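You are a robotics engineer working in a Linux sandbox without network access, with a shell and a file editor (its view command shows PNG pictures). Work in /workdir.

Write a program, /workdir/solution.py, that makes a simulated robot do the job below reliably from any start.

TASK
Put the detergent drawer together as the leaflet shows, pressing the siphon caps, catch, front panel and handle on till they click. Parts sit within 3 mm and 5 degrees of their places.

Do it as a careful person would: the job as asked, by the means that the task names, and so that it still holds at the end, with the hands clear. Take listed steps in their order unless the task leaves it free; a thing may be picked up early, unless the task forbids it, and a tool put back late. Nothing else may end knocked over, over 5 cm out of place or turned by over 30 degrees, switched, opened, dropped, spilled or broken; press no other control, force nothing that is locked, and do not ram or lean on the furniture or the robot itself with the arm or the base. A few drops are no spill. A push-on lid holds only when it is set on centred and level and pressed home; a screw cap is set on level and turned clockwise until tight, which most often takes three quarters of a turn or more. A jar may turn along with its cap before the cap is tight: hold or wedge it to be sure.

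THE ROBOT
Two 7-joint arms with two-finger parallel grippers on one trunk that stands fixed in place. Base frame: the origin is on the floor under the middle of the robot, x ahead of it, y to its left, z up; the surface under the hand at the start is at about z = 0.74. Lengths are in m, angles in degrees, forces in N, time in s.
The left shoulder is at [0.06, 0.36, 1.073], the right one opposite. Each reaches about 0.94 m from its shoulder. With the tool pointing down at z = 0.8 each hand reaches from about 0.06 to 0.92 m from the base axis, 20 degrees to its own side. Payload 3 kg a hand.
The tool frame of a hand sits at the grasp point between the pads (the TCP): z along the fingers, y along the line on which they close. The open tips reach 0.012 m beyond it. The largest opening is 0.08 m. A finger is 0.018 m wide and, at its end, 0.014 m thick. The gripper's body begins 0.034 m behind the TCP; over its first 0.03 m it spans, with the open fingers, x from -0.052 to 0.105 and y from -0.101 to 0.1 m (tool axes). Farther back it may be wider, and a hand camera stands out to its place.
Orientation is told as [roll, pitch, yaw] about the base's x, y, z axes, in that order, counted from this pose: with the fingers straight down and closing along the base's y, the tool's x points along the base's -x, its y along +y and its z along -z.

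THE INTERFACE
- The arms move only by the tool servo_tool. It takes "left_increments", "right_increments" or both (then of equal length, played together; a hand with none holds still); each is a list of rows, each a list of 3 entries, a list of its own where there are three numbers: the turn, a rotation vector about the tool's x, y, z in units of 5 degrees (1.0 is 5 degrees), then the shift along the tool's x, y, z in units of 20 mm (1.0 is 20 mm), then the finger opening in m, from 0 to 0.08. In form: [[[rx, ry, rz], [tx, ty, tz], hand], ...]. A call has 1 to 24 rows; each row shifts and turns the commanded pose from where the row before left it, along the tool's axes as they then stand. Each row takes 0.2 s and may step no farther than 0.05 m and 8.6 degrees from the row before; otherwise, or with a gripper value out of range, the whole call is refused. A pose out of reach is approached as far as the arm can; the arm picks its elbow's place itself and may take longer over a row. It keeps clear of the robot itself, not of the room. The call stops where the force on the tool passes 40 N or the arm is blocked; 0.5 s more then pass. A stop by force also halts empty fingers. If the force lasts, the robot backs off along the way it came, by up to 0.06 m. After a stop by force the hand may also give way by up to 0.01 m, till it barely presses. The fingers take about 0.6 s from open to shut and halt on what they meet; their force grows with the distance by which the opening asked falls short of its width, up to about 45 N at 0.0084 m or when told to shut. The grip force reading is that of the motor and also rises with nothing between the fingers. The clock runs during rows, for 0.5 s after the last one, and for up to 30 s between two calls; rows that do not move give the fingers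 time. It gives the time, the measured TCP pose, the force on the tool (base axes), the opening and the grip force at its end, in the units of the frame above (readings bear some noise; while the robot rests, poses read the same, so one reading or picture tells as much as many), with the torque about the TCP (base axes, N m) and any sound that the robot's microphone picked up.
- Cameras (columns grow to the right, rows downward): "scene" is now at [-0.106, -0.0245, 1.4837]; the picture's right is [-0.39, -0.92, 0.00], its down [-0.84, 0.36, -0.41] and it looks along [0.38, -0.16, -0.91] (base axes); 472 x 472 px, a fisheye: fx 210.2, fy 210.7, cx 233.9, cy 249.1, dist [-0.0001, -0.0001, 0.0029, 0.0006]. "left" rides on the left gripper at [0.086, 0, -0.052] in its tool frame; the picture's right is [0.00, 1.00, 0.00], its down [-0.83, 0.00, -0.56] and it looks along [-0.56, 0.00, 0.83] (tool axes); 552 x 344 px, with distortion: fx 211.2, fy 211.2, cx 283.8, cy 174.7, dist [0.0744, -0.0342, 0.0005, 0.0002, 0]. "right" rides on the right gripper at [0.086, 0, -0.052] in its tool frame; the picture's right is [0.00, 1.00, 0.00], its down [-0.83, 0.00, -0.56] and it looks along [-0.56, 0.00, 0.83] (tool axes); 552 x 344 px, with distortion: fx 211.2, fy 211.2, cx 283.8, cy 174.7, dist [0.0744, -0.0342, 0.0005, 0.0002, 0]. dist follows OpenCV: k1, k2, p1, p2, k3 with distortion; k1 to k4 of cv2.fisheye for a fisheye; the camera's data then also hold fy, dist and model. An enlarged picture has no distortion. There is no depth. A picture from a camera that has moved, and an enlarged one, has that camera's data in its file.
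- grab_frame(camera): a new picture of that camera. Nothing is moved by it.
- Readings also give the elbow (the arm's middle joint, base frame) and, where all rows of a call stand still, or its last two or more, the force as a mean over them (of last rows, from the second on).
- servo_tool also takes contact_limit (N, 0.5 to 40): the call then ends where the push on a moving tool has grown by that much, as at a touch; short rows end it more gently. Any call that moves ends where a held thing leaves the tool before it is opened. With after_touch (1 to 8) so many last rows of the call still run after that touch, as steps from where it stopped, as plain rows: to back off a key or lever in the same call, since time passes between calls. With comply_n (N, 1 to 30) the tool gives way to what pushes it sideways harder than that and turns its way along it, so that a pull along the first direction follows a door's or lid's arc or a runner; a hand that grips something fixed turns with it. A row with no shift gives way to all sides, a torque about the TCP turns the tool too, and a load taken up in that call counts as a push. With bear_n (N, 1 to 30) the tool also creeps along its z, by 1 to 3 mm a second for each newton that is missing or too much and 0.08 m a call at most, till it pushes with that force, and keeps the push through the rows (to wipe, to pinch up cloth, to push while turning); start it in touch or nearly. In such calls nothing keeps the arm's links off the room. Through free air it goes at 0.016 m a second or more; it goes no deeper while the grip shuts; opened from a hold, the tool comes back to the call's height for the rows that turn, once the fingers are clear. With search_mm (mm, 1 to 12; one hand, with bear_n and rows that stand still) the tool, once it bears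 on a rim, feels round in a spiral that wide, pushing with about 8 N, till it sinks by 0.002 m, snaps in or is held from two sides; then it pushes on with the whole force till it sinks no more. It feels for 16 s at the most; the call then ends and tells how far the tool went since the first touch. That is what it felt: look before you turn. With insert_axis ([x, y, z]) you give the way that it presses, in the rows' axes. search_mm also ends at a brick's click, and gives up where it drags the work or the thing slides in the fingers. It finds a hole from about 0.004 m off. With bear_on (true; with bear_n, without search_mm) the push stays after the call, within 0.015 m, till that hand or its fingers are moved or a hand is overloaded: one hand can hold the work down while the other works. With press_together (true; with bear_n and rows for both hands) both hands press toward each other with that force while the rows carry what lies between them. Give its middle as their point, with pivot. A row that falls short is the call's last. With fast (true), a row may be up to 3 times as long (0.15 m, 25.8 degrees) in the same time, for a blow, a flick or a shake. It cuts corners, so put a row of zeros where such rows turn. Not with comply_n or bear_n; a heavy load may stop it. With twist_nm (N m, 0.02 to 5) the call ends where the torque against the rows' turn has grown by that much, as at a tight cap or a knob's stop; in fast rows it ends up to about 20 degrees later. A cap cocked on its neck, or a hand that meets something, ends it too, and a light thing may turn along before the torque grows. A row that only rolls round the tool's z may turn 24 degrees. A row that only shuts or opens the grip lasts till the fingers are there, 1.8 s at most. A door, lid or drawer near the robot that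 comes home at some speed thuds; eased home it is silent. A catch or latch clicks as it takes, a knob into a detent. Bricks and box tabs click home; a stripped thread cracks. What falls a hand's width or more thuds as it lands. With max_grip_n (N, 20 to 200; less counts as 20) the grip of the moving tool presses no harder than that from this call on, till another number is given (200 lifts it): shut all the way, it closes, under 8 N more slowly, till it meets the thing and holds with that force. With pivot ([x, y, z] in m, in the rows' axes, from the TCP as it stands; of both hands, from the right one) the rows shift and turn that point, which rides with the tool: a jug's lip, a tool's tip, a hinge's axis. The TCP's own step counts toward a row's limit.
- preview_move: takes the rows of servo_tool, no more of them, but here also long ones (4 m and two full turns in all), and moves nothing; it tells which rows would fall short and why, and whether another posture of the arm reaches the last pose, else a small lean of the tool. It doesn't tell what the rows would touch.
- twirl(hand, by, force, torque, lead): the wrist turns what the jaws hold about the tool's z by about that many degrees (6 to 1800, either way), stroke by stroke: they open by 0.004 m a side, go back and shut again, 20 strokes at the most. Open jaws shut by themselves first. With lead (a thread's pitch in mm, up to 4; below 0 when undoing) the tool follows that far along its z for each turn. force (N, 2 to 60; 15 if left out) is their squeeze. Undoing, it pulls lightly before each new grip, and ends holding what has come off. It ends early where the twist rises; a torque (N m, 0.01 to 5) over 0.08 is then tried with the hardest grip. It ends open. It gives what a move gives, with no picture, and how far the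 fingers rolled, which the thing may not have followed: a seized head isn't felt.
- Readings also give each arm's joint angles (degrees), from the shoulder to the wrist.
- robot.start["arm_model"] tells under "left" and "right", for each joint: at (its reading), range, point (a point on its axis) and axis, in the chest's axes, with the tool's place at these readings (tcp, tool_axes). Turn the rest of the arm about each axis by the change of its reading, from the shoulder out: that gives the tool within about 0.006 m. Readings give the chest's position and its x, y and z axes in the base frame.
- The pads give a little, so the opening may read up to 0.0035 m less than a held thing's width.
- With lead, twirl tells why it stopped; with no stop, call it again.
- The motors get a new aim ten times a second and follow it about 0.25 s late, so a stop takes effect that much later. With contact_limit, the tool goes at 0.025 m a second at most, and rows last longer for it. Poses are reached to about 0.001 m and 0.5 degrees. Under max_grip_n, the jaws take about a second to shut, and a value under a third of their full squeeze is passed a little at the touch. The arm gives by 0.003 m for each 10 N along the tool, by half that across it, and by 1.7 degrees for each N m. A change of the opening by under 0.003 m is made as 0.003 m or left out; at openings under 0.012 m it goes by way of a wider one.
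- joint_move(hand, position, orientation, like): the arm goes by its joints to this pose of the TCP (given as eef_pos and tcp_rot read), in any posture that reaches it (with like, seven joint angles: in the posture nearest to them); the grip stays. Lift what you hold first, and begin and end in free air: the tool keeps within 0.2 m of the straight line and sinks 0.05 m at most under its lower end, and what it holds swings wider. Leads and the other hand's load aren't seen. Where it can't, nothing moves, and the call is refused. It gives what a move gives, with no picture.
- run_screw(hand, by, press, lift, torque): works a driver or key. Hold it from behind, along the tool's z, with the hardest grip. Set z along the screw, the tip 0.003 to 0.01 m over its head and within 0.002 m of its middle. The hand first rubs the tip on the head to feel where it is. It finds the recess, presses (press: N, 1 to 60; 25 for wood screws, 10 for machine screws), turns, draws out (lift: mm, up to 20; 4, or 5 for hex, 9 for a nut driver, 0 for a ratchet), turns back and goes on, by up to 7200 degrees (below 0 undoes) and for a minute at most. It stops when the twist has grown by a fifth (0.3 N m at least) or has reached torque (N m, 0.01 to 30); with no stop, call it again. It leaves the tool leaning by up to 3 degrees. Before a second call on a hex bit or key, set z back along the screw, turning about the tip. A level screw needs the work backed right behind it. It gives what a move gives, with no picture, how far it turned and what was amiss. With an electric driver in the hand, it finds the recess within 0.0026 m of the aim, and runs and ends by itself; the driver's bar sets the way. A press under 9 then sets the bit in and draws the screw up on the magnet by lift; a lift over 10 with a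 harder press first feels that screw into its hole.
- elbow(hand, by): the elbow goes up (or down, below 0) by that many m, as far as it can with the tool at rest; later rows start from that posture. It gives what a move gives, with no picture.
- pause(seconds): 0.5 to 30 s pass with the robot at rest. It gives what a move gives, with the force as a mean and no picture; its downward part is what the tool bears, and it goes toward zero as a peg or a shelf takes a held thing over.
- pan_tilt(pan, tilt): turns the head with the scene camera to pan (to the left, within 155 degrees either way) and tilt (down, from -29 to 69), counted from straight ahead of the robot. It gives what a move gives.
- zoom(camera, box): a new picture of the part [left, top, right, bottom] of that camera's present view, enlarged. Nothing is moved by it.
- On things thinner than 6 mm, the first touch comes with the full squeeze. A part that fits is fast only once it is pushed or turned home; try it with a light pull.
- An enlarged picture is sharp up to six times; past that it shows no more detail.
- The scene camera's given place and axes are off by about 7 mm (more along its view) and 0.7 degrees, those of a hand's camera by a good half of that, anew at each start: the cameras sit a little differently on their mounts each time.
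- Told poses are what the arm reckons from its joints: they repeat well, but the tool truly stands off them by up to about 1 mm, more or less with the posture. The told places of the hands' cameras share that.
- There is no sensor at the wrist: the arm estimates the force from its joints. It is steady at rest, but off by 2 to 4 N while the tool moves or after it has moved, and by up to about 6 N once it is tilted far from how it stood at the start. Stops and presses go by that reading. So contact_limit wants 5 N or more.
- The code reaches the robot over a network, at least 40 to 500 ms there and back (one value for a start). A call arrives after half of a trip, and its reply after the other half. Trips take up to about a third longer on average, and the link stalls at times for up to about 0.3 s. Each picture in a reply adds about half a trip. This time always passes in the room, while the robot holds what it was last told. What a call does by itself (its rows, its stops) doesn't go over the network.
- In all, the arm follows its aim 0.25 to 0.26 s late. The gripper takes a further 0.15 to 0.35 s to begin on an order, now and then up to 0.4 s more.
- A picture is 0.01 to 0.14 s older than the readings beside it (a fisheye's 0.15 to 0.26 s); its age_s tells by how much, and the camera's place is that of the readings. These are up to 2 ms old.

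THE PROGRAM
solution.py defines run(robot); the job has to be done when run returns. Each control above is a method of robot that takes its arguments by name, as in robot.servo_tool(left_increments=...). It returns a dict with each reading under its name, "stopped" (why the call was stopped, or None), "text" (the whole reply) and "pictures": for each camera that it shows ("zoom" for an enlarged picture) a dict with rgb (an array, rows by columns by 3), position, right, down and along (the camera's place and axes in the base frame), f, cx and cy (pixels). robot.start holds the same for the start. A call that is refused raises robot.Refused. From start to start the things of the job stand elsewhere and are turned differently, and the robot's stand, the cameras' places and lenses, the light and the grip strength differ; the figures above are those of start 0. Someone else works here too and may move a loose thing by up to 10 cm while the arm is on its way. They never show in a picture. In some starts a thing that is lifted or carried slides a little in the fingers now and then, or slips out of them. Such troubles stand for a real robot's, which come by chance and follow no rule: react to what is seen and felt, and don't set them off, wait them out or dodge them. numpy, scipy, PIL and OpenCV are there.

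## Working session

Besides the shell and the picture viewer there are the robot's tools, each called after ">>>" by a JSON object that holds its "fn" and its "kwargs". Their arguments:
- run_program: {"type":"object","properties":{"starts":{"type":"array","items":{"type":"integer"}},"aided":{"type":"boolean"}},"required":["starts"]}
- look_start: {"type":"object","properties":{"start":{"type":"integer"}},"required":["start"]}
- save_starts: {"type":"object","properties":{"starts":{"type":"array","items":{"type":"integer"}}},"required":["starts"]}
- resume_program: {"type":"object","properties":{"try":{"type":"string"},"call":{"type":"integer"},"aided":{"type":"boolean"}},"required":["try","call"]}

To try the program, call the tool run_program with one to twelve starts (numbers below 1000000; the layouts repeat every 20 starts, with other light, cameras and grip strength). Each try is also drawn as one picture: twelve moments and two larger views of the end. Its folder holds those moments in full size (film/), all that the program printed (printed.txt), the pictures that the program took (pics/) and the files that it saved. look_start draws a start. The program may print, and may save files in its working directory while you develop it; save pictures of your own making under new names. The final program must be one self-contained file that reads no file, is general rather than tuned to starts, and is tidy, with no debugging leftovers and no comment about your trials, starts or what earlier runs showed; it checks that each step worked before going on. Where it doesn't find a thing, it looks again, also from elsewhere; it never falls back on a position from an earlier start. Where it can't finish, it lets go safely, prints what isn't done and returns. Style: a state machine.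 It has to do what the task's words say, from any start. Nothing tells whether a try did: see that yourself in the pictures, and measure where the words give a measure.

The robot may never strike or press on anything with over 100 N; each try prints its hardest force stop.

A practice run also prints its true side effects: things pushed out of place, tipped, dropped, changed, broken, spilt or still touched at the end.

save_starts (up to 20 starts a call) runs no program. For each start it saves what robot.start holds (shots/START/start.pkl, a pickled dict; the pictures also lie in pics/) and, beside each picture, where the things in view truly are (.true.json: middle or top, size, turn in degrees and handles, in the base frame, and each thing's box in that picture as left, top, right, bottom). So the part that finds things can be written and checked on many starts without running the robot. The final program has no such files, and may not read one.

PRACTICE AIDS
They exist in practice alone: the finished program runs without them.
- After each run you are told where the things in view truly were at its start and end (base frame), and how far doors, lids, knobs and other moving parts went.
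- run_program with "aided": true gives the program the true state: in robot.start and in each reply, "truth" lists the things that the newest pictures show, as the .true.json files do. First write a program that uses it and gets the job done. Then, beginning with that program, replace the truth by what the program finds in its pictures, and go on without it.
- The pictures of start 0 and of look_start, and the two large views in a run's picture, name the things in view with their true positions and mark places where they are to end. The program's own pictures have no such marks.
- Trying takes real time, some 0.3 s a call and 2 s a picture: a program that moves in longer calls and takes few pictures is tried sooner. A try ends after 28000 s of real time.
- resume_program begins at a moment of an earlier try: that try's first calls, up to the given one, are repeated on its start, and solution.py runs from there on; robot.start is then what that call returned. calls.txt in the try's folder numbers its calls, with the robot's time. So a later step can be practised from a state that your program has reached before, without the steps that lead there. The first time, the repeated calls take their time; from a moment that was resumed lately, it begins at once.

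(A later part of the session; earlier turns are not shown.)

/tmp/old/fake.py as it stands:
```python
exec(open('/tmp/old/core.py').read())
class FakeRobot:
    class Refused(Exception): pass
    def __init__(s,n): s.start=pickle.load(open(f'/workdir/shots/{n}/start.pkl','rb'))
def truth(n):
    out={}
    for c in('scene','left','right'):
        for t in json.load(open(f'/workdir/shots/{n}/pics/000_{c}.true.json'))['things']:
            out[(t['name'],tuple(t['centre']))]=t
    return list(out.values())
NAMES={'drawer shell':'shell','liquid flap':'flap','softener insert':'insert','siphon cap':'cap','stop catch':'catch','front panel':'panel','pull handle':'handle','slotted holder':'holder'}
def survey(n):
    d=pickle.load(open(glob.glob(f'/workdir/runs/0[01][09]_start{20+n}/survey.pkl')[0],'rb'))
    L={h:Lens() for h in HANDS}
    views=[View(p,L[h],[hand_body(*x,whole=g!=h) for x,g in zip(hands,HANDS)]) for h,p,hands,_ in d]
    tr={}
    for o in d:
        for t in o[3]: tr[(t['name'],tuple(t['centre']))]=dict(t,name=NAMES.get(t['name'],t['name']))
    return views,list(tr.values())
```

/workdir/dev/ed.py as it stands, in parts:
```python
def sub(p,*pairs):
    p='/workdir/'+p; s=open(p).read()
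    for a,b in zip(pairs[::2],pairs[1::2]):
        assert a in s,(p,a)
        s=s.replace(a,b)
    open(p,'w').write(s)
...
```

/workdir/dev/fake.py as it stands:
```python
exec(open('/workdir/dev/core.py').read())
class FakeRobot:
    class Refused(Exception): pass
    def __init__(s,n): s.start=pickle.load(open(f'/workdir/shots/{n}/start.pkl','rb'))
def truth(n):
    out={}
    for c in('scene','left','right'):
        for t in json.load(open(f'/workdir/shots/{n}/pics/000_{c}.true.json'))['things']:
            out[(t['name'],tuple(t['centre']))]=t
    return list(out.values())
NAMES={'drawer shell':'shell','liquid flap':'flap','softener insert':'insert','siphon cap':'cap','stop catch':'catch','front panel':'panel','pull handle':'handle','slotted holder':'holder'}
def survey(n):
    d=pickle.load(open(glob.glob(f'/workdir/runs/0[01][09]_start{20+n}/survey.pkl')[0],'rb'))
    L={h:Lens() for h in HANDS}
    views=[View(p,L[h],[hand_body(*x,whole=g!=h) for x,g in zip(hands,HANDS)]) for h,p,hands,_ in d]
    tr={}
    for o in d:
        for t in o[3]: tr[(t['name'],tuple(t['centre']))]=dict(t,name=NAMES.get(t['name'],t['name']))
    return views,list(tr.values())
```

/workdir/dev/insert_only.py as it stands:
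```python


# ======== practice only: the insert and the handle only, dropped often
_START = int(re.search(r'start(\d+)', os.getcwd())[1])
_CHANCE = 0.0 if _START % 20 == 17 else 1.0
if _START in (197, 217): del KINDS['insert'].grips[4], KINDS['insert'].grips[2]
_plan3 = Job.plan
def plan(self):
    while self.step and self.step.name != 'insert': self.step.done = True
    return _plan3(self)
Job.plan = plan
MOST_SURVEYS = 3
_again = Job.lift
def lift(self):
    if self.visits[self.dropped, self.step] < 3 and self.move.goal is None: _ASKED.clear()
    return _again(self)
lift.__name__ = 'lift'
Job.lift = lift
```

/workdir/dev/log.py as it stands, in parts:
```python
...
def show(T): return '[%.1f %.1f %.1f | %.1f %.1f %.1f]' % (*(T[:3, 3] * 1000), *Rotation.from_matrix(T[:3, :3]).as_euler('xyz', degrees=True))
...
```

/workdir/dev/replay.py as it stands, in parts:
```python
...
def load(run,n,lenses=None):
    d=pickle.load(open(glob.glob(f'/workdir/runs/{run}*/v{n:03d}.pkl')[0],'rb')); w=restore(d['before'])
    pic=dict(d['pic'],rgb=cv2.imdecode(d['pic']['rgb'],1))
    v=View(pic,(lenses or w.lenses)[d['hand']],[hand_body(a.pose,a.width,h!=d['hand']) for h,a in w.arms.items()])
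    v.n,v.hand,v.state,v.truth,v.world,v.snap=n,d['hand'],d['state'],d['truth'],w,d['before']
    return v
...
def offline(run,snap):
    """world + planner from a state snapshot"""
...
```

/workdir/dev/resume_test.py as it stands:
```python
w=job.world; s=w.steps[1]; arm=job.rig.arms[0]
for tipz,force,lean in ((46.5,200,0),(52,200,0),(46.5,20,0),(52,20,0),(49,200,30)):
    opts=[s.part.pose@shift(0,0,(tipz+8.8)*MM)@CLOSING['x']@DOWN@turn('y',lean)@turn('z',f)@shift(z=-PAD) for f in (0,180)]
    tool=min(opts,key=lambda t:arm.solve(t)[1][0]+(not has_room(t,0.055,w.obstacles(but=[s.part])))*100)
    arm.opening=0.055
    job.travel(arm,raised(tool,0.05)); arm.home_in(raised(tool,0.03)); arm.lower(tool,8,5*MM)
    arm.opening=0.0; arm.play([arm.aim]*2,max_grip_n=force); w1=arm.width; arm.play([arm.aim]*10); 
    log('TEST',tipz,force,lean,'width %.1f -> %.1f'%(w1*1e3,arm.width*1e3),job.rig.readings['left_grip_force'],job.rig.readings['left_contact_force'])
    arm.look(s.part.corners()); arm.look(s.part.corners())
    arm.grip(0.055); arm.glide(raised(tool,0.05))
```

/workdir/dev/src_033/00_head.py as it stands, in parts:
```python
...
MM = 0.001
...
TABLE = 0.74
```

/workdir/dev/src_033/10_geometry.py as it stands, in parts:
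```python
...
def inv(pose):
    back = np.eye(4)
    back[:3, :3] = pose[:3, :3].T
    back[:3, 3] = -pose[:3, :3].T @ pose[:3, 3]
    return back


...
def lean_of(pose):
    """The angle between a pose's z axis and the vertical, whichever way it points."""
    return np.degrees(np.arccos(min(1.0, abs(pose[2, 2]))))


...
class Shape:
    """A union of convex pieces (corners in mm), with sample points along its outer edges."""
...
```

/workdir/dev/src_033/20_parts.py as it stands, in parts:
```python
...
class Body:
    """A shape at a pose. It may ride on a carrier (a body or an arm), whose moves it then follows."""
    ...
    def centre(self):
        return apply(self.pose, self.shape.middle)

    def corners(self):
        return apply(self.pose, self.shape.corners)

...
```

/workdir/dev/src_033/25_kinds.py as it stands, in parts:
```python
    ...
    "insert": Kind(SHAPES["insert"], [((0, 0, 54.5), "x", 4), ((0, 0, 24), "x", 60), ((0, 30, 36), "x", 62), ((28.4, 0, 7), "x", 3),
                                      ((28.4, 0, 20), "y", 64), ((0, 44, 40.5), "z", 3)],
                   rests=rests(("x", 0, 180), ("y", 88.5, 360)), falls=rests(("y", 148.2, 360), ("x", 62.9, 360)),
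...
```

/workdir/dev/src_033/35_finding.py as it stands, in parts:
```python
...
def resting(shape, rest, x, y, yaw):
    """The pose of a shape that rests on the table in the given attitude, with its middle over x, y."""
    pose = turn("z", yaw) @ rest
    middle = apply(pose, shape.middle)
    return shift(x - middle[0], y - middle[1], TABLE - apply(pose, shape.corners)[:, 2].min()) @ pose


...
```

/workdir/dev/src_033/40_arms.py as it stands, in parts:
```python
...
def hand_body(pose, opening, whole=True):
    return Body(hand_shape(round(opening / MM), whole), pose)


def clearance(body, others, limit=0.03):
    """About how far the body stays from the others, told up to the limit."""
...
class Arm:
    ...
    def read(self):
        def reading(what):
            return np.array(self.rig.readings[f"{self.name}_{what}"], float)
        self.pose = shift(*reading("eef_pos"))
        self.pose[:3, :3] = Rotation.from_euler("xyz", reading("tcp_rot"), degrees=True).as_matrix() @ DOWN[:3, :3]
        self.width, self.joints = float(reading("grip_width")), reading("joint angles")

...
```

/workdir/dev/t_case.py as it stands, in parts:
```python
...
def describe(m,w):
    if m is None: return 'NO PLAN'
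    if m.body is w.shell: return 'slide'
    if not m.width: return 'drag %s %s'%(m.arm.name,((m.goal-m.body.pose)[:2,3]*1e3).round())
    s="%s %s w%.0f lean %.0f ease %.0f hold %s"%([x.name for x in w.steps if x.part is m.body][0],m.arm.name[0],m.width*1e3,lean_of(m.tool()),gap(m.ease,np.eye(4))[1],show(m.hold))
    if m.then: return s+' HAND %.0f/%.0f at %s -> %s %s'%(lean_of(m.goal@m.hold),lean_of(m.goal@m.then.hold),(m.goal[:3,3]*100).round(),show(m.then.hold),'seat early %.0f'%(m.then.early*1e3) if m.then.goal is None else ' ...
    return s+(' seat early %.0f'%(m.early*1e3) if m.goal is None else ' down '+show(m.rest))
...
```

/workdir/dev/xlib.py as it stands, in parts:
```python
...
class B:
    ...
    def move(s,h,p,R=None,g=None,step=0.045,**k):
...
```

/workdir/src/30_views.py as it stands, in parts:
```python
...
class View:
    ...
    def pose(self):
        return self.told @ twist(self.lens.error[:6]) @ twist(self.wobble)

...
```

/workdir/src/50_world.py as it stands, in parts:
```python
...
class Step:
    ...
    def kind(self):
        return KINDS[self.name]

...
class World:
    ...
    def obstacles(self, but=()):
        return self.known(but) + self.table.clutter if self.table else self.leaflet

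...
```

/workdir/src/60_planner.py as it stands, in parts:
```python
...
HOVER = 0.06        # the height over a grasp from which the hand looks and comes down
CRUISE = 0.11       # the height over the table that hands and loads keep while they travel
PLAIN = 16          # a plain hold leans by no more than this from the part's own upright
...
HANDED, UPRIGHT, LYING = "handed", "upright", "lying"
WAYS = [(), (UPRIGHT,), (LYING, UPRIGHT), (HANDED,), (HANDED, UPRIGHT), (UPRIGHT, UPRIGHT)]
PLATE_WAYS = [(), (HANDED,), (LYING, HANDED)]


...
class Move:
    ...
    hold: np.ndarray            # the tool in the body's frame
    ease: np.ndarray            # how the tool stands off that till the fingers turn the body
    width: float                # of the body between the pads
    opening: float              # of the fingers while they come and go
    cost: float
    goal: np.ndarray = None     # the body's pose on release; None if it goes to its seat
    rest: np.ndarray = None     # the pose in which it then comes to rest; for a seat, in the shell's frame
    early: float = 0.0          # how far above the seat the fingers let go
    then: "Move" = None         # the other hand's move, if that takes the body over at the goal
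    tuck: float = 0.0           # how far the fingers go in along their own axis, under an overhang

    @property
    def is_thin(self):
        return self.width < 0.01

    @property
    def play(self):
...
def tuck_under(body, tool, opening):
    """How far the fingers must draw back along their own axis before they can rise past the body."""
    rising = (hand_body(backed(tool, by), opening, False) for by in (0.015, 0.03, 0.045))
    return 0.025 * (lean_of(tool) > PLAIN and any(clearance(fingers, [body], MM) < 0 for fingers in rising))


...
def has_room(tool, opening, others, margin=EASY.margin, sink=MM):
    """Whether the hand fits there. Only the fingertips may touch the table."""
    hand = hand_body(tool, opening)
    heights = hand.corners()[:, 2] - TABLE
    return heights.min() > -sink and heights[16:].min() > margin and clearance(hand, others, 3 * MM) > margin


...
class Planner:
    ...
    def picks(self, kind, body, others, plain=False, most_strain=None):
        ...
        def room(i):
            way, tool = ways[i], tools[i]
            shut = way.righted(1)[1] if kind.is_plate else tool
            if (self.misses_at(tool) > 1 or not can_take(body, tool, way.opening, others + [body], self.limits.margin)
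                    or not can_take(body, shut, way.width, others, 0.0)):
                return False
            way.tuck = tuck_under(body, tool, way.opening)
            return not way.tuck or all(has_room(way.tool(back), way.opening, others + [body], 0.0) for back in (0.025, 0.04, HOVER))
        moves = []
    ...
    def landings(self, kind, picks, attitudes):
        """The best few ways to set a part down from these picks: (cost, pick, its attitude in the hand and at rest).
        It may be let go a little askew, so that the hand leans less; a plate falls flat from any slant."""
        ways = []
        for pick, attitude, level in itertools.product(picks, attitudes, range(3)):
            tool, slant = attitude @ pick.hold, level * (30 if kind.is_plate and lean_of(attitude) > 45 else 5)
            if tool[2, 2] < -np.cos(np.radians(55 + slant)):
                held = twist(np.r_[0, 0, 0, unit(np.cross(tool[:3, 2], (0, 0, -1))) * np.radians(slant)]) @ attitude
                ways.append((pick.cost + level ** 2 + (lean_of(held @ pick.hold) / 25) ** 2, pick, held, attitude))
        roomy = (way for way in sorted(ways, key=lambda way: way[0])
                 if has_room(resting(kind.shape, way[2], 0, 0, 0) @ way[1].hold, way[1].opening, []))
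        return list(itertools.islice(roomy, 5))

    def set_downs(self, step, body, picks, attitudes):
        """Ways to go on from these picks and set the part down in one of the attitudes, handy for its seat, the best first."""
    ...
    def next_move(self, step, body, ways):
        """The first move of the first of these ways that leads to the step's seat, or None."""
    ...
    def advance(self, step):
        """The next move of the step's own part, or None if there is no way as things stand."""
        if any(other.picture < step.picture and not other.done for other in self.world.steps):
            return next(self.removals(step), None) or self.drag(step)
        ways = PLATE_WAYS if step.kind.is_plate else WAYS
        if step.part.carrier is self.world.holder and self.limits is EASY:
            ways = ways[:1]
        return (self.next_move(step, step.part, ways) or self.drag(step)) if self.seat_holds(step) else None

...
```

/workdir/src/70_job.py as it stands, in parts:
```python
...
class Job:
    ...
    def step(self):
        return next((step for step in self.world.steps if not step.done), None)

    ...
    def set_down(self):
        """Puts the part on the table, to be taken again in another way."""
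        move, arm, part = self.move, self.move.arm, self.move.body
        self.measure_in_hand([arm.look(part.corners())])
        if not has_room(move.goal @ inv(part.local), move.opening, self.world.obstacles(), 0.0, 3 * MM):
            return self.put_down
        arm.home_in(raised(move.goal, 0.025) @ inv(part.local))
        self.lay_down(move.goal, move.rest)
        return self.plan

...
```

```bash
cd /workdir && cat dev/t_case.py; cat dev/resume.py | head -60; ls runs/034_start161 | grep "^s0[5-7]"
```

```text
"""usage: t_case.py RUN:SNAP:STEPINDEX ...  plans from logged snapshots"""
exec(open('/workdir/dev/replay.py').read())
def describe(m,w):
    if m is None: return 'NO PLAN'
    if m.body is w.shell: return 'slide'
    if not m.width: return 'drag %s %s'%(m.arm.name,((m.goal-m.body.pose)[:2,3]*1e3).round())
    s="%s %s w%.0f lean %.0f ease %.0f hold %s"%([x.name for x in w.steps if x.part is m.body][0],m.arm.name[0],m.width*1e3,lean_of(m.tool()),gap(m.ease,np.eye(4))[1],show(m.hold))
    if m.then: return s+' HAND %.0f/%.0f at %s -> %s %s'%(lean_of(m.goal@m.hold),lean_of(m.goal@m.then.hold),(m.goal[:3,3]*100).round(),show(m.then.hold),'seat early %.0f'%(m.then.early*1e3) if m.then.goal is None else 'down')
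    return s+(' seat early %.0f'%(m.early*1e3) if m.goal is None else ' down '+show(m.rest))
if __name__=='__main__':
  for a in sys.argv[1:]:
    run,snap,idx=a.split(':'); w,P=offline(run,snap); s=w.steps[int(idx)]; t=time.time()
    if s.askew and (np.abs(apply(inv(w.shell.pose),s.part.centre()))<w.shell.shape.high)[:2].all(): s.part.ride(w.shell)
    m=P.plan(s); print(a,s.name,describe(m,w),'easy' if P.limits is EASY else 'TIGHT','%.0fs'%(time.time()-t),flush=True)


# ======== practice only: goes on from a snapshot of an earlier try (dev/resume_at.txt: "RUN SNAPSHOT [STATE]")
import glob
def restore_job(robot, run, snap):
    folder = glob.glob('/workdir/runs/' + run + '*')[0]; d = pickle.load(open(glob.glob(folder + '/' + snap + '*.pkl')[0], 'rb'))
    first = pickle.load(open('/workdir/shots/%d/start.pkl' % (int(re.search(r'start(\d+)', folder)[1]) % 20), 'rb'))
    class R:
        Refused = robot.Refused; start = {**first, **robot.start}
        def __getattr__(s, k): return getattr(robot, k)
    job = _J[0] = Job(R()); w = job.world; job.calibrated = True; _C[0] = d['call']; job.jams = d['jams']; job.clicks = -d['clicks']
    w.shell.pose, w.holder.pose, w.leaflet = d['shell'], d['holder'], [Body(SHAPES['leaflet'], p) for p in d['leaflet']]
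    w.table = t = Table.__new__(Table); t.chart = Chart([])
    files = glob.glob(folder + '/table.pkl')
    t.to_edge = pickle.load(open(files[0], 'rb')) if files else np.load('/workdir/dev/worlds/edge%d.npy' % (int(re.search(r'start(\d+)', folder)[1]) % 20))
    t.clutter = [Body(Shape([p / MM], step=8.0), pose) for p, pose in d['clutter']]
    arms = dict(zip(HANDS, job.rig.arms)); car = {None: None, 'shell': w.shell, 'holder': w.holder, **arms}
    for a, l, s in zip(job.rig.arms, d['lens'], d['arms']): a.lens.error, a.lens.cast = l; a.aim, a.opening = s[:2]
    for s, p, done, askew, places in zip(w.steps, d['parts'], d['done'], d['askew'], d['places']):
        s.put(p and Body(s.kind.shape, p[1], car[p[0]]), askew); s.done = done
        s.places = [Body(s.kind.shape, shift(*(c - s.kind.shape.middle))) for c in places]
        if p and p[0] in arms: arms[p[0]].load = s.part
    w.fixed = list(w.steps)
    if m := d['move']:
        m = tuple(m) + (np.eye(4), 0.0)[len(m) - 6:]
        job.move = Move(arms[m[0]], w.steps[m[1]].part if m[1] >= 0 else w.shell, m[2], m[6], m[3], m[8] if len(m) > 8 else m[3] + 0.012, 0, m[4], m[5], m[7])
        if len(m) > 9 and (t := m[9]): job.move.then = Move(job.rig.other(job.move.arm), job.move.body, t[0], np.eye(4), t[1], t[2], 0, *t[3:])
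    return job, d.get('next')
def run(robot):
    words = open('/workdir/dev/resume_at.txt').read().split(); t0 = time.time()
    job, state = restore_job(robot, *words[:2]); state = words[2] if len(words) > 2 else state
    try:
        if state == 'test': exec(open('/workdir/dev/resume_test.py').read(), {**globals(), 'job': job})
        else: job.run(getattr(job, state))
    except Exception: log(traceback.format_exc()); print(traceback.format_exc()[-600:])
    log('END t%.0f calls %d views %d cpu %.0f real %.0f' % (job.rig.readings['t'], _C[0], _N[0], time.process_time(), time.time() - t0))
s052_grasp.pkl
s053_lift.pkl
s054_carry.pkl
s060_plan.pkl
s060_set_down.pkl
s063_approach.pkl
s066_grasp.pkl
s067_lift.pkl
s068_carry.pkl
s069_set_down.pkl
s073_put_down.pkl
```

```bash
cd /workdir && cat dev/replay.py; cat > /tmp/a.py <<'E'
exec(open('/workdir/dev/replay.py').read())
import pickle
d=pickle.load(open('/workdir/runs/034_start161/s069_set_down.pkl','rb'))
m=d['move']; loc=d['parts'][5][1]
for name,hold in (('plan',m[2]),('meas',inv(loc))):
    tool=m[4]@hold; h=hand_body(tool,m[8]); hs=h.corners()[:,2]-TABLE
    cl=[Body(Shape([p / MM], step=8.0), pose) for p, pose in d['clutter']]
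    print(name,show(tool),hs.min(),hs[16:].min(),clearance(h,cl), [c.centre().round(3) for c in cl], show(hold))
E
python3 /tmp/a.py
```

```text
exec(open('/workdir/dev/fake.py').read())
class FakeArm:
    def __init__(s,name,st): s.name=name; s.aim,s.opening,s.pose,s.width=st
def restore(snap,layout=None):
    w=World(); w.shell.pose=snap['shell']; w.holder.pose=snap['holder']; w.leaflet=[Body(SHAPES['leaflet'],p) for p in snap['leaflet']]
    w.arms={h:FakeArm(h,a) for h,a in zip(HANDS,snap['arms'])}
    w.lenses={h:Lens(*[x.copy() for x in l]) for h,l in zip(HANDS,snap['lens'])}
    car={None:None,'shell':w.shell,'holder':w.holder,**w.arms}
    for s,p,d in zip(w.steps,snap['parts'],snap['done']):
        s.part=p and Body(s.kind.shape,p[1],car[p[0]]); s.done=d
    for s,a in zip(w.steps,snap.get('askew',[])): s.askew=a
    return w
def load(run,n,lenses=None):
    d=pickle.load(open(glob.glob(f'/workdir/runs/{run}*/v{n:03d}.pkl')[0],'rb')); w=restore(d['before'])
    pic=dict(d['pic'],rgb=cv2.imdecode(d['pic']['rgb'],1))
    v=View(pic,(lenses or w.lenses)[d['hand']],[hand_body(a.pose,a.width,h!=d['hand']) for h,a in w.arms.items()])
    v.n,v.hand,v.state,v.truth,v.world,v.snap=n,d['hand'],d['state'],d['truth'],w,d['before']
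    return v
def everything(w): return w.known()+[s.part for s in w.steps if s.part and s.part not in w.known()]
def offline(run,snap):
    """world + planner from a state snapshot"""
    folder=glob.glob('/workdir/runs/'+run+'*')[0]; d=pickle.load(open(sorted(glob.glob(folder+'/'+snap+'*.pkl'))[0],'rb')); n=int(re.search(r'start(\d+)',folder)[1])%20
    w=restore(d); w.table=t=Table.__new__(Table); t.chart=Chart([]); t.to_edge=np.load(f'/workdir/dev/worlds/edge{n}.npy')
    t.clutter=[Body(Shape([p/MM],step=8.0),pose) for p,pose in d.get('clutter') or []]
    rig=Rig(FakeRobot(n))
    for a,s in zip(rig.arms,d['arms']): a.aim=a.pose=s[0]
    return w,Planner(rig,w)
plan [534.3 -597.2 767.7 | -180.00 40.00 -120.00] 0.002510953962133078 0.002510953962133078 0.03 [] [-30.9 0.0 22.5 | -180.00 45.00 -180.00]
meas [535.2 -596.0 766.9 | 179.83 41.54 -120.13] -0.001079269404948402 -0.001079269404948402 0.03 [] [-29.3 -0.1 21.8 | 179.81 46.54 179.86]
```

```bash
cd /workdir && cat dev/ed.py; grep -n "def resting" -A8 src/*.py; cat dev/t_plan.py
```

```text
def sub(p,*pairs):
    p='/workdir/'+p; s=open(p).read()
    for a,b in zip(pairs[::2],pairs[1::2]):
        assert a in s,(p,a)
        s=s.replace(a,b)
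    open(p,'w').write(s)
def between(p,a,b,new):
    p='/workdir/'+p; s=open(p).read(); i=s.index(a); j=s.index(b,i+1) if b else len(s)
    open(p,'w').write(s[:i]+new+s[j:])
src/35_finding.py:118:def resting(shape, rest, x, y, yaw):
src/35_finding.py-119-    """The pose of a shape that rests on the table in the given attitude, with its middle over x, y."""
src/35_finding.py-120-    pose = turn("z", yaw) @ rest
src/35_finding.py-121-    middle = apply(pose, shape.middle)
src/35_finding.py-122-    return shift(x - middle[0], y - middle[1], TABLE - apply(pose, shape.corners)[:, 2].min()) @ pose
src/35_finding.py-123-
src/35_finding.py-124-
src/35_finding.py-125-def match_outline(kind, views, known, seed):
src/35_finding.py-126-    """The resting poses near the seed whose outlines cover the most of the part's colour, best first.
exec(open('/workdir/dev/fake.py').read())
def load_world(n):
    d=pickle.load(open(f'/workdir/dev/worlds/{n}.pkl','rb')); _,tr=survey(n)
    w=World(); w.table=d['table']; w.leaflet=[Body(SHAPES['leaflet'],p) for p in d['leaflet']]
    T={t['name']:t for t in tr}
    w.shell.pose=on_table(*T['shell']['centre'][:2],T['shell']['yaw'])@shift(0,.0035,0); w.holder.pose=on_table(*T['holder']['centre'][:2],T['holder']['yaw'])
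    caps=[t for t in tr if t['name']=='cap']
    for s,p in zip(w.steps,d['parts']):
        if s.kind.stand is None:
            t=T[s.name] if s.name!='cap' else min(caps,key=lambda t:np.hypot(*(p[:2,3]-t['centre'][:2])))
            if s.name=='cap' or t['tilt']>5:
                b=Body(s.kind.shape,p); b.pose=shift(*(t['centre'][:2]-b.centre()[:2]))@p; s.part=b
            else: s.part=Body(s.kind.shape,on_table(*t['centre'][:2],t['yaw']))
    w.table.clutter=[c for c in w.table.clutter if all(np.linalg.norm((c.centre()-s.part.centre())[:2])>0.05 for s in w.steps)]
    return w
def simulate(n,w,verbose=False):
    rig=Rig(FakeRobot(n)); P=Planner(rig,w); out=[]; t0=time.time()
    for s in w.steps:
        for k in range(6):
            t1=time.time(); m=P.plan(s)
            if m is None: out.append('FAIL '+s.name); break
            body=m.body
            if body is w.shell: out.append('SLIDE(%s %.0f,%.0f,%.0f %.0fs)'%(m.arm.name[0],*((m.goal-w.shell.pose)[:2,3]*100),heading(inv(w.shell.pose)@m.goal),time.time()-t1))
            elif body is not s.part: out.append('CLEAR')
            tag=m.arm.name[0].upper()+'%.0f'%lean_of(body.pose@m.hold)
            if m.then: out.append('HAND(%s %.0f/%.0f)'%(tag,lean_of(m.goal@m.hold),lean_of(m.goal@m.then.hold))); body.pose=m.goal; m=m.then; tag=m.arm.name[0].upper()
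            if m.goal is None:
                s.part.carrier=w.shell; s.part.local=m.rest; s.done=True
                out.append('%s:%s>%.0f'%(s.name[:3],tag,lean_of(s.part.pose@m.hold))+('(%.1f)'%m.cost if m.cost>1.5 else '')); break
            if body is not w.shell: out.append('[%s>%.0f %.2f,%.2f]'%(tag,lean_of(m.goal@m.hold),*m.rest[:2,3]))
            body.pose=m.rest
        if not s.done: s.part.carrier=w.shell; s.part.local=s.seat; s.done=True
    return ' '.join(out)+' %.0fs'%(time.time()-t0)
if __name__=='__main__':
    for n in (map(int,sys.argv[1:]) if len(sys.argv)>1 else range(20)):
        print(n,simulate(n,load_world(n)),flush=True)
```

```bash
cd /workdir && cp -r src dev/src_034 && python3 - <<'E'
exec(open('dev/ed.py').read())
sub('src/70_job.py','''self.world.obstacles(), 0.0, 3 * MM):
            return self.put_down
''','''self.world.obstacles(), 0.0, 3 * MM):
            self.move = next(self.planner.set_downs(self.moved, part, [replace(move, hold=inv(part.local))], [move.rest]), move)
            return self.put_down if self.move is move else self.carry
''')
sub('src/60_planner.py','way[1].opening, []))','way[1].opening, [], 5 * MM))')
sub('src/25_kinds.py','((28.4, 0, 20), "y", 64)','((28.4, 0, 17), "y", 64)')
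E
python3 dev/build.py dev/log.py && (python3 dev/t_plan.py 0 1 2 3 4 5 6 7 8 9 10 11 > /tmp/p1.txt 2>&1 & python3 dev/t_plan.py 12 13 14 15 16 17 18 19 > /tmp/p2.txt 2>&1; wait; cat /tmp/p1.txt /tmp/p2.txt); python3 dev/t_case.py 034_start161:s047_search:5 034_start161:s060_set_down:5 034_start165:s141_search:5 034_start165:s154_set_down:5
```

```text
2536 lines
Still running in the background as job /tmp/bash_jobs.1000/3067fa44d986 (pid 12243).
```

```bash
cd /workdir; cat /tmp/bash_jobs.1000/3067fa44d986/rc 2>/dev/null; cat /tmp/bash_jobs.1000/3067fa44d986/stdout | cut -c1-400; cat /tmp/p1.txt /tmp/p2.txt | cut -c1-400; ps aux | grep t_plan | head
```

```text
2536 lines
0 lon:L0>0 fla:L0>0 sho:L0>0 [R0>0 0.57,-0.36] FAIL cap cap:R0>0 ins:R0>0 cat:R8>8(1.7) pan:L0>0 han:R0>0 614s
1 lon:L0>0 fla:L0>0 sho:L0>0 cap:R0>0 cap:R0>0 ins:R0>0 cat:R0>0 pan:L0>0 han:R0>0 2s
agent    12379  0.0  0.0   4320  2672 ?        S    03:07   0:00 grep t_plan
```

```bash
cd /workdir && kill -- -$(cat /tmp/bash_jobs.1000/3067fa44d986/pid) 2>/dev/null; pkill -f t_plan.py; python3 - <<'E'
exec(open('dev/ed.py').read())
sub('src/60_planner.py','way[1].opening, [], 5 * MM))','way[1].opening, []))')
E
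python3 dev/build.py dev/log.py && (timeout 500 python3 dev/t_plan.py 0 1 2 3 4 5 6 7 8 9 10 11 > /tmp/p1.txt 2>&1 & timeout 500 python3 dev/t_plan.py 12 13 14 15 16 17 18 19 > /tmp/p2.txt 2>&1; wait; cat /tmp/p1.txt /tmp/p2.txt)
```

```text
2536 lines
0 lon:L0>0 fla:L0>0 sho:L0>0 [L48>37 0.46,-0.03] cap:R0>0 cap:R0>0 ins:R0>0 cat:R8>8(1.7) pan:L0>0 han:R0>0 3s
1 lon:L0>0 fla:L0>0 sho:L0>0 cap:R0>0 cap:R0>0 ins:R0>0 cat:R0>0 pan:L0>0 han:R0>0 2s
2 lon:L0>0 fla:L0>0 sho:L0>0 [R5>5 0.48,0.03] [R40>40 0.52,-0.12] cap:R0>0 cap:R8>8 ins:L0>0 [R30>55 0.55,-0.18] cat:R0>0 pan:L0>0 han:R0>0 4s
3 lon:L0>0 fla:L0>0 sho:R0>0 [R5>5 0.61,-0.49] [R48>37 0.61,-0.51] cap:R0>0 [R5>5 0.61,-0.49] [R48>37 0.61,-0.51] cap:R0>0 ins:R0>0 SLIDE(r -4,-2,0 1s) cat:R0>0 pan:L0>0 han:R8>8(1.6) 6s
4 lon:L0>0 fla:L0>0 sho:L0>0 [R33>52 0.61,-0.30] cap:R0>0 cap:R0>0 ins:R0>0 cat:R0>0 pan:L0>0 han:R0>0 2s
5 lon:R0>0 fla:L0>0 sho:R0>0 [R3>3 0.48,-0.56] [R48>37 0.49,-0.57] cap:R0>0 cap:R0>0 ins:R0>0 [L30>50 0.64,-0.06] cat:R0>0 pan:L0>0 han:R0>0 3s
6 lon:L0>0 fla:L0>0 sho:R0>0 CLEAR [R0>0 0.64,-0.33] [R5>5 0.54,-0.58] [R48>37 0.55,-0.57] cap:R0>0 cap:R0>0 ins:R0>0 [R45>35 0.61,-0.36] cat:R0>0 pan:L0>0 han:R0>0 6s
7 lon:L0>0 fla:L0>0 sho:L0>0 [L5>5 0.54,0.11] [L48>37 0.55,0.12] cap:L0>0 cap:R0>0 ins:R0>0 cat:R0>0 pan:L8>8 han:R0>0 4s
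8 lon:R0>0 fla:R0>0(1.8) sho:R0>0 [R5>5 0.54,-0.55] [R40>40 0.55,-0.57] cap:R0>0 cap:R0>0 ins:R0>0 [R45>35 0.55,-0.06] cat:R0>0 pan:R8>8(1.5) han:R0>0 4s
9 lon:L0>0 fla:L0>0 sho:R0>0 [R48>37 0.61,-0.30] cap:R0>0 [R3>3 0.61,-0.31] [R48>37 0.61,-0.33] cap:R0>0 ins:R0>0 [R0>0 0.61,-0.40] [R30>55 0.61,-0.42] cat:R0>0 pan:L0>0 han:R0>0 5s
10 lon:L0>0 fla:L0>0 sho:L0>0 [R33>48 0.58,-0.21] cap:R0>0 cap:R0>0 ins:R0>0 cat:R0>0 pan:L0>0 han:R0>0 3s
11 lon:L8>8(1.7) SLIDE(r -10,-0,75 2s) fla:L0>0 sho:L0>0 cap:R0>0 cap:R0>0 ins:R0>0 cat:R0>0 SLIDE(r -0,-0,30 1s) pan:L0>0 han:R0>0 5s
12 lon:L0>0 fla:L0>0 sho:L0>0 [R3>3 0.49,0.10] [L33>52 0.52,0.15] cap:L0>0 [L13>13 0.52,0.13] [L48>37 0.52,0.15] cap:L0>0 ins:R0>0 cat:R8>8 pan:L8>8 han:R8>8 6s
13 lon:L0>0 fla:R0>0(2.0) sho:L0>0 cap:R0>0 cap:R0>0 ins:L0>0 [R45>35 0.58,-0.48] cat:R0>0 pan:L0>0 han:R0>0 2s
14 SLIDE(r -10,12,-0 1s) lon:L0>0 fla:L0>0 sho:L0>0 [L5>5 0.63,0.52] [L33>43 0.64,0.51] cap:L0>0 cap:R0>0 ins:R0>0 cat:R15>15(3.0) pan:L8>8 han:R0>0 4s
15 lon:L0>0 fla:L0>0 sho:L0>0 cap:R0>0 cap:R0>0 ins:R0>0 cat:R0>0 pan:L0>0 han:R0>0 2s
16 lon:L0>0 fla:L0>0 sho:L0>0 [R5>5 0.54,-0.11] [R33>43 0.55,-0.12] cap:R0>0 cap:R8>8 ins:R8>8 cat:R0>0 pan:L15>15(3.8) [R0>0 0.58,-0.15] han:L15>15(4.1) 4s
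17 lon:L0>0 fla:L0>0 sho:L0>0 cap:R0>0 cap:R0>0 SLIDE(r -6,4,0 2s) [L37>37 0.79,0.00] ins:R8>8 cat:R0>0 pan:L0>0 han:R0>0 4s
18 lon:L0>0 fla:L0>0 sho:L0>0 SLIDE(l -6,-0,0 91s) [R33>52 0.64,-0.30] cap:R0>0 cap:R0>0 ins:R15>15(3.6) [R0>0 0.61,-0.12] cat:L0>0 pan:L0>0 [R23>23 0.64,-0.15] han:R0>0 94s
19 lon:L0>0 fla:L0>0 sho:L0>0 cap:R0>0 [R48>37 0.58,-0.21] cap:R0>0 ins:R0>0 cat:R0>0 pan:L0>0 han:R0>0 3s
```

```bash
cd /workdir; timeout 400 python3 dev/t_case.py 034_start161:s047_search:5 034_start161:s060_set_down:5 034_start165:s141_search:5 034_start165:s154_set_down:5
```

```text
034_start161:s047_search:5 insert insert r w64 lean 28 ease 0 hold [-31.4 -0.0 15.2 | -0.00 60.00 -0.00] down [524.0 -585.0 770.0 | -0.00 88.50 30.00] easy 1s
034_start161:s060_set_down:5 insert insert r w64 lean 51 ease 0 hold [-30.5 0.0 19.8 | -180.00 37.50 -180.00] down [550.0 -570.0 740.0 | 0.00 0.00 60.00] easy 0s
034_start165:s141_search:5 insert insert r w64 lean 29 ease 0 hold [-31.4 0.0 15.3 | -0.00 60.00 -0.00] down [655.0 -386.0 770.0 | -0.00 88.50 60.00] easy 1s
034_start165:s154_set_down:5 insert insert r w64 lean 51 ease 0 hold [-30.5 0.0 19.8 | -180.00 37.50 -180.00] down [670.0 -360.0 740.0 | 0.00 0.00 120.00] easy 0s
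```

```bash
cd /workdir && cp /tmp/p1.txt /tmp/p1_old.txt; cp /tmp/p2.txt /tmp/p2_old.txt; python3 - <<'E'
exec(open('dev/ed.py').read())
sub('src/60_planner.py','''        roomy = (way for way in sorted(ways, key=lambda way: way[0])
                 if has_room(resting(kind.shape, way[2], 0, 0, 0) @ way[1].hold, way[1].opening, []))
        return list(itertools.islice(roomy, 5))
''','''
        def roomy(way):
            _, pick, held, attitude = way
            settled = [] if kind.is_plate else [Body(kind.shape, resting(kind.shape, attitude, 0, 0, 0))]
            return has_room(resting(kind.shape, held, 0, 0, 0) @ pick.hold, pick.opening, settled)
        return list(itertools.islice(filter(roomy, sorted(ways, key=lambda way: way[0])), 5))
''','return 0.025 * (lean_of','return TUCK * (lean_of','for back in (0.025, 0.04, HOVER))','for back in (TUCK, 0.045, HOVER))',
'''CRUISE = 0.11 ''','''TUCK = 0.03         # how far the fingers go along their own axis to get under an overhang
CRUISE = 0.11 ''')
E
python3 dev/build.py dev/log.py && (timeout 400 python3 dev/t_plan.py 0 1 2 3 4 5 6 7 8 9 10 11 12 13 14 15 16 17 19 > /tmp/p1.txt 2>&1 & timeout 400 python3 dev/t_case.py 034_start161:s047_search:5 034_start161:s060_set_down:5 034_start165:s141_search:5 034_start165:s154_set_down:5; wait; diff <(cat /tmp/p1_old.txt /tmp/p2_old.txt | sed 's/ [0-9]*s$//') <(sed 's/ [0-9]*s$//' /tmp/p1.txt))
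```

```text
2540 lines
034_start161:s047_search:5 insert insert r w64 lean 28 ease 0 hold [-31.4 -0.0 15.2 | -0.00 60.00 -0.00] down [595.0 -236.0 770.0 | -0.00 88.50 60.00] easy 1s
034_start161:s060_set_down:5 insert insert r w3 lean 8 ease 0 hold [-3.5 -44.5 40.5 | 90.00 -0.00 97.50] down [520.0 -570.0 770.0 | 0.00 88.50 0.00] easy 0s
034_start165:s141_search:5 insert insert r w64 lean 29 ease 0 hold [-31.4 0.0 15.3 | 0.00 -60.00 180.00] down [685.0 -334.0 770.0 | 0.00 88.50 -120.00] easy 2s
034_start165:s154_set_down:5 insert insert r w3 lean 8 ease 0 hold [-3.5 -44.5 40.5 | 90.00 0.00 97.50] down [640.0 -360.0 770.0 | 0.00 88.50 0.00] easy 1s
19d18
< 18 lon:L0>0 fla:L0>0 sho:L0>0 SLIDE(l -6,-0,0 91s) [R33>52 0.64,-0.30] cap:R0>0 cap:R0>0 ins:R15>15(3.6) [R0>0 0.61,-0.12] cat:L0>0 pan:L0>0 [R23>23 0.64,-0.15] han:R0>0
```

```bash
cd /workdir && cat > /tmp/a.py <<'E'
__name__='x'
exec(open('/workdir/dev/t_case.py').read())
for run,snap in (('034_start161','s060_set_down'),('034_start165','s154_set_down'),('034_start165','s106_set_down')):
    w,P=offline(run,snap); s=w.steps[5]
    for way in WAYS[1:]:
        t=time.time(); m=P.next_move(s,s.part,[way]); print(run,way,describe(m,w),'%.0fs'%(time.time()-t))
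        if m and way==(LYING,UPRIGHT):
            m2=P.next_move(s,Body(s.kind.shape,m.rest),[way[1:]]); print('    next',m2.width,show(m2.hold),lean_of(m2.tool()),show(m2.goal))
E
timeout 500 python3 /tmp/a.py
```

```text
Traceback (most recent call last):
  File "/tmp/a.py", line 2, in <module>
    exec(open('/workdir/dev/t_case.py').read())
    ~~~~^^^^^^^^^^^^^^^^^^^^^^^^^^^^^^^^^^^^^^^
  File "<string>", line 2, in <module>
  File "<string>", line 1, in <module>
  File "<string>", line 1, in <module>
  File "<string>", line 2, in <module>
  File "/workdir/src/60_planner.py", line 20, in <module>
    @dataclass(eq=False)
     ~~~~~~~~~^^^^^^^^^^
AttributeError: 'NoneType' object has no attribute '__dict__'. Did you mean: '__dir__'?
```

```bash
cd /workdir && grep -n ': "[A-Z]' src/*.py; sed -i 's/    then: "Move" = None         #/    then: object = None         #/' src/60_planner.py; grep -n "then: " src/60_planner.py; timeout 500 python3 /tmp/a.py
```

```text
src/60_planner.py:33:    then: "Move" = None         # the other hand's move, if that takes the body over at the goal
33:    then: object = None         # the other hand's move, if that takes the body over at the goal
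034_start161 ('upright',) NO PLAN 0s
034_start161 ('lying', 'upright') insert r w3 lean 8 ease 0 hold [-3.5 -44.5 40.5 | 90.00 -0.00 97.50] down [520.0 -570.0 770.0 | 0.00 88.50 0.00] 0s
    next 0.064 [-30.9 0.0 19.5 | 180.00 -45.00 -0.00] 43.50000000000003 [550.0 -570.0 740.0 | 0.00 0.00 60.00]
034_start161 ('handed',) insert r w64 lean 2 ease 0 hold [-31.9 0.0 17.0 | 0.00 90.00 0.00] HAND 58/36 at [49. -1. 94.] -> [-0.0 -0.0 58.0 | -180.00 0.00 -90.00] seat early 0 0s
034_start161 ('handed', 'upright') insert r w64 lean 2 ease 0 hold [-31.9 0.0 17.0 | 0.00 90.00 0.00] HAND 58/36 at [49. -1. 94.] -> [-0.0 -0.0 58.0 | -180.00 0.00 -90.00] down 0s
034_start161 ('upright', 'upright') NO PLAN 0s
034_start165 ('upright',) NO PLAN 0s
034_start165 ('lying', 'upright') insert r w3 lean 8 ease 0 hold [-3.5 -44.5 40.5 | 90.00 0.00 97.50] down [640.0 -360.0 770.0 | 0.00 88.50 0.00] 1s
    next 0.064 [-30.9 0.0 19.5 | 180.00 -45.00 -0.00] 43.50000000000003 [670.0 -360.0 740.0 | 0.00 0.00 60.00]
034_start165 ('handed',) insert r w64 lean 2 ease 0 hold [-31.9 0.0 17.0 | 0.00 90.00 0.00] HAND 58/36 at [49. -1. 94.] -> [-0.0 -0.0 58.0 | -180.00 0.00 -90.00] seat early 0 0s
034_start165 ('handed', 'upright') insert r w64 lean 2 ease 0 hold [-31.9 0.0 17.0 | 0.00 90.00 0.00] HAND 58/36 at [49. -1. 94.] -> [-0.0 -0.0 58.0 | -180.00 0.00 -90.00] down 0s
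034_start165 ('upright', 'upright') NO PLAN 0s
034_start165 ('upright',) NO PLAN 0s
034_start165 ('lying', 'upright') insert r w3 lean 8 ease 0 hold [-3.5 -44.5 40.5 | 90.00 0.00 97.50] down [640.0 -360.0 770.0 | 0.00 88.50 0.00] 1s
    next 0.064 [-30.9 0.0 19.5 | 180.00 -45.00 -0.00] 43.50000000000003 [670.0 -360.0 740.0 | 0.00 0.00 60.00]
034_start165 ('handed',) insert r w64 lean 2 ease 0 hold [-31.9 0.0 17.0 | 0.00 90.00 0.00] HAND 58/36 at [49. -1. 94.] -> [-0.0 -0.0 58.0 | -180.00 0.00 -90.00] seat early 0 0s
034_start165 ('handed', 'upright') insert r w64 lean 2 ease 0 hold [-31.9 0.0 17.0 | 0.00 90.00 0.00] HAND 58/36 at [49. -1. 94.] -> [-0.0 -0.0 58.0 | -180.00 0.00 -90.00] down 0s
034_start165 ('upright', 'upright') NO PLAN 0s/tmp/a.py:6: UserWarning: Gimbal lock detected. Setting third angle to zero since it is not possible to uniquely determine all angles.
  t=time.time(); m=P.next_move(s,s.part,[way]); print(run,way,describe(m,w),'%.0fs'%(time.time()-t))
```

```bash
cd /workdir && python3 - <<'E'
exec(open('dev/ed.py').read())
sub('src/60_planner.py','''WAYS = [(), (UPRIGHT,), (LYING, UPRIGHT), (HANDED,), (HANDED, UPRIGHT), (UPRIGHT, UPRIGHT)]
PLATE_WAYS = [(), (HANDED,), (LYING, HANDED)]
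''','''TABLE_WAYS = [(), (UPRIGHT,), (LYING, UPRIGHT), (HANDED,), (HANDED, UPRIGHT), (UPRIGHT, UPRIGHT)]
AIR_WAYS = [(), (HANDED,), (LYING, HANDED)]
''','''        ways = PLATE_WAYS if step.kind.is_plate else WAYS
''','''        ways = AIR_WAYS if step.kind.is_plate else TABLE_WAYS
        if step.name == "insert" and step.part.pose[2, 2] < 0.7:    # Its roof would catch on fingers that stand it up.
            ways = dict.fromkeys(AIR_WAYS + TABLE_WAYS)
''','''            ways = ways[:1]
''','''            ways = [()]
''')
E
grep -n "WAYS" dev/*.py | grep -v src_ | head; timeout 400 python3 dev/t_case.py 034_start161:s047_search:5 034_start161:s060_set_down:5 034_start165:s141_search:5 034_start165:s154_set_down:5 2>&1 | grep -v -i "gimbal\|describe"; python3 dev/build.py dev/log.py dev/inject.py dev/insert_only.py
```

```text
034_start161:s047_search:5 insert insert r w64 lean 28 ease 0 hold [-31.4 -0.0 15.2 | -0.00 60.00 -0.00] HAND 73/50 at [66. -2. 95.] -> [-0.0 -0.0 58.0 | -180.00 0.00 -90.00] seat early 0 easy 0s
034_start161:s060_set_down:5 insert insert r w64 lean 2 ease 0 hold [-31.9 0.0 17.0 | 0.00 90.00 0.00] HAND 58/36 at [49. -1. 94.] -> [-0.0 -0.0 58.0 | -180.00 0.00 -90.00] seat early 0 easy 0s
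034_start165:s141_search:5 insert insert r w64 lean 29 ease 0 hold [-31.4 0.0 15.3 | -0.00 60.00 -0.00] HAND 73/50 at [66. -2. 95.] -> [-0.0 -0.0 58.0 | -180.00 0.00 -90.00] seat early 0 easy 1s
034_start165:s154_set_down:5 insert insert r w64 lean 2 ease 0 hold [-31.9 0.0 17.0 | 0.00 90.00 0.00] HAND 58/36 at [49. -1. 94.] -> [-0.0 -0.0 58.0 | -180.00 0.00 -90.00] seat early 0 easy 0s
2593 lines
```

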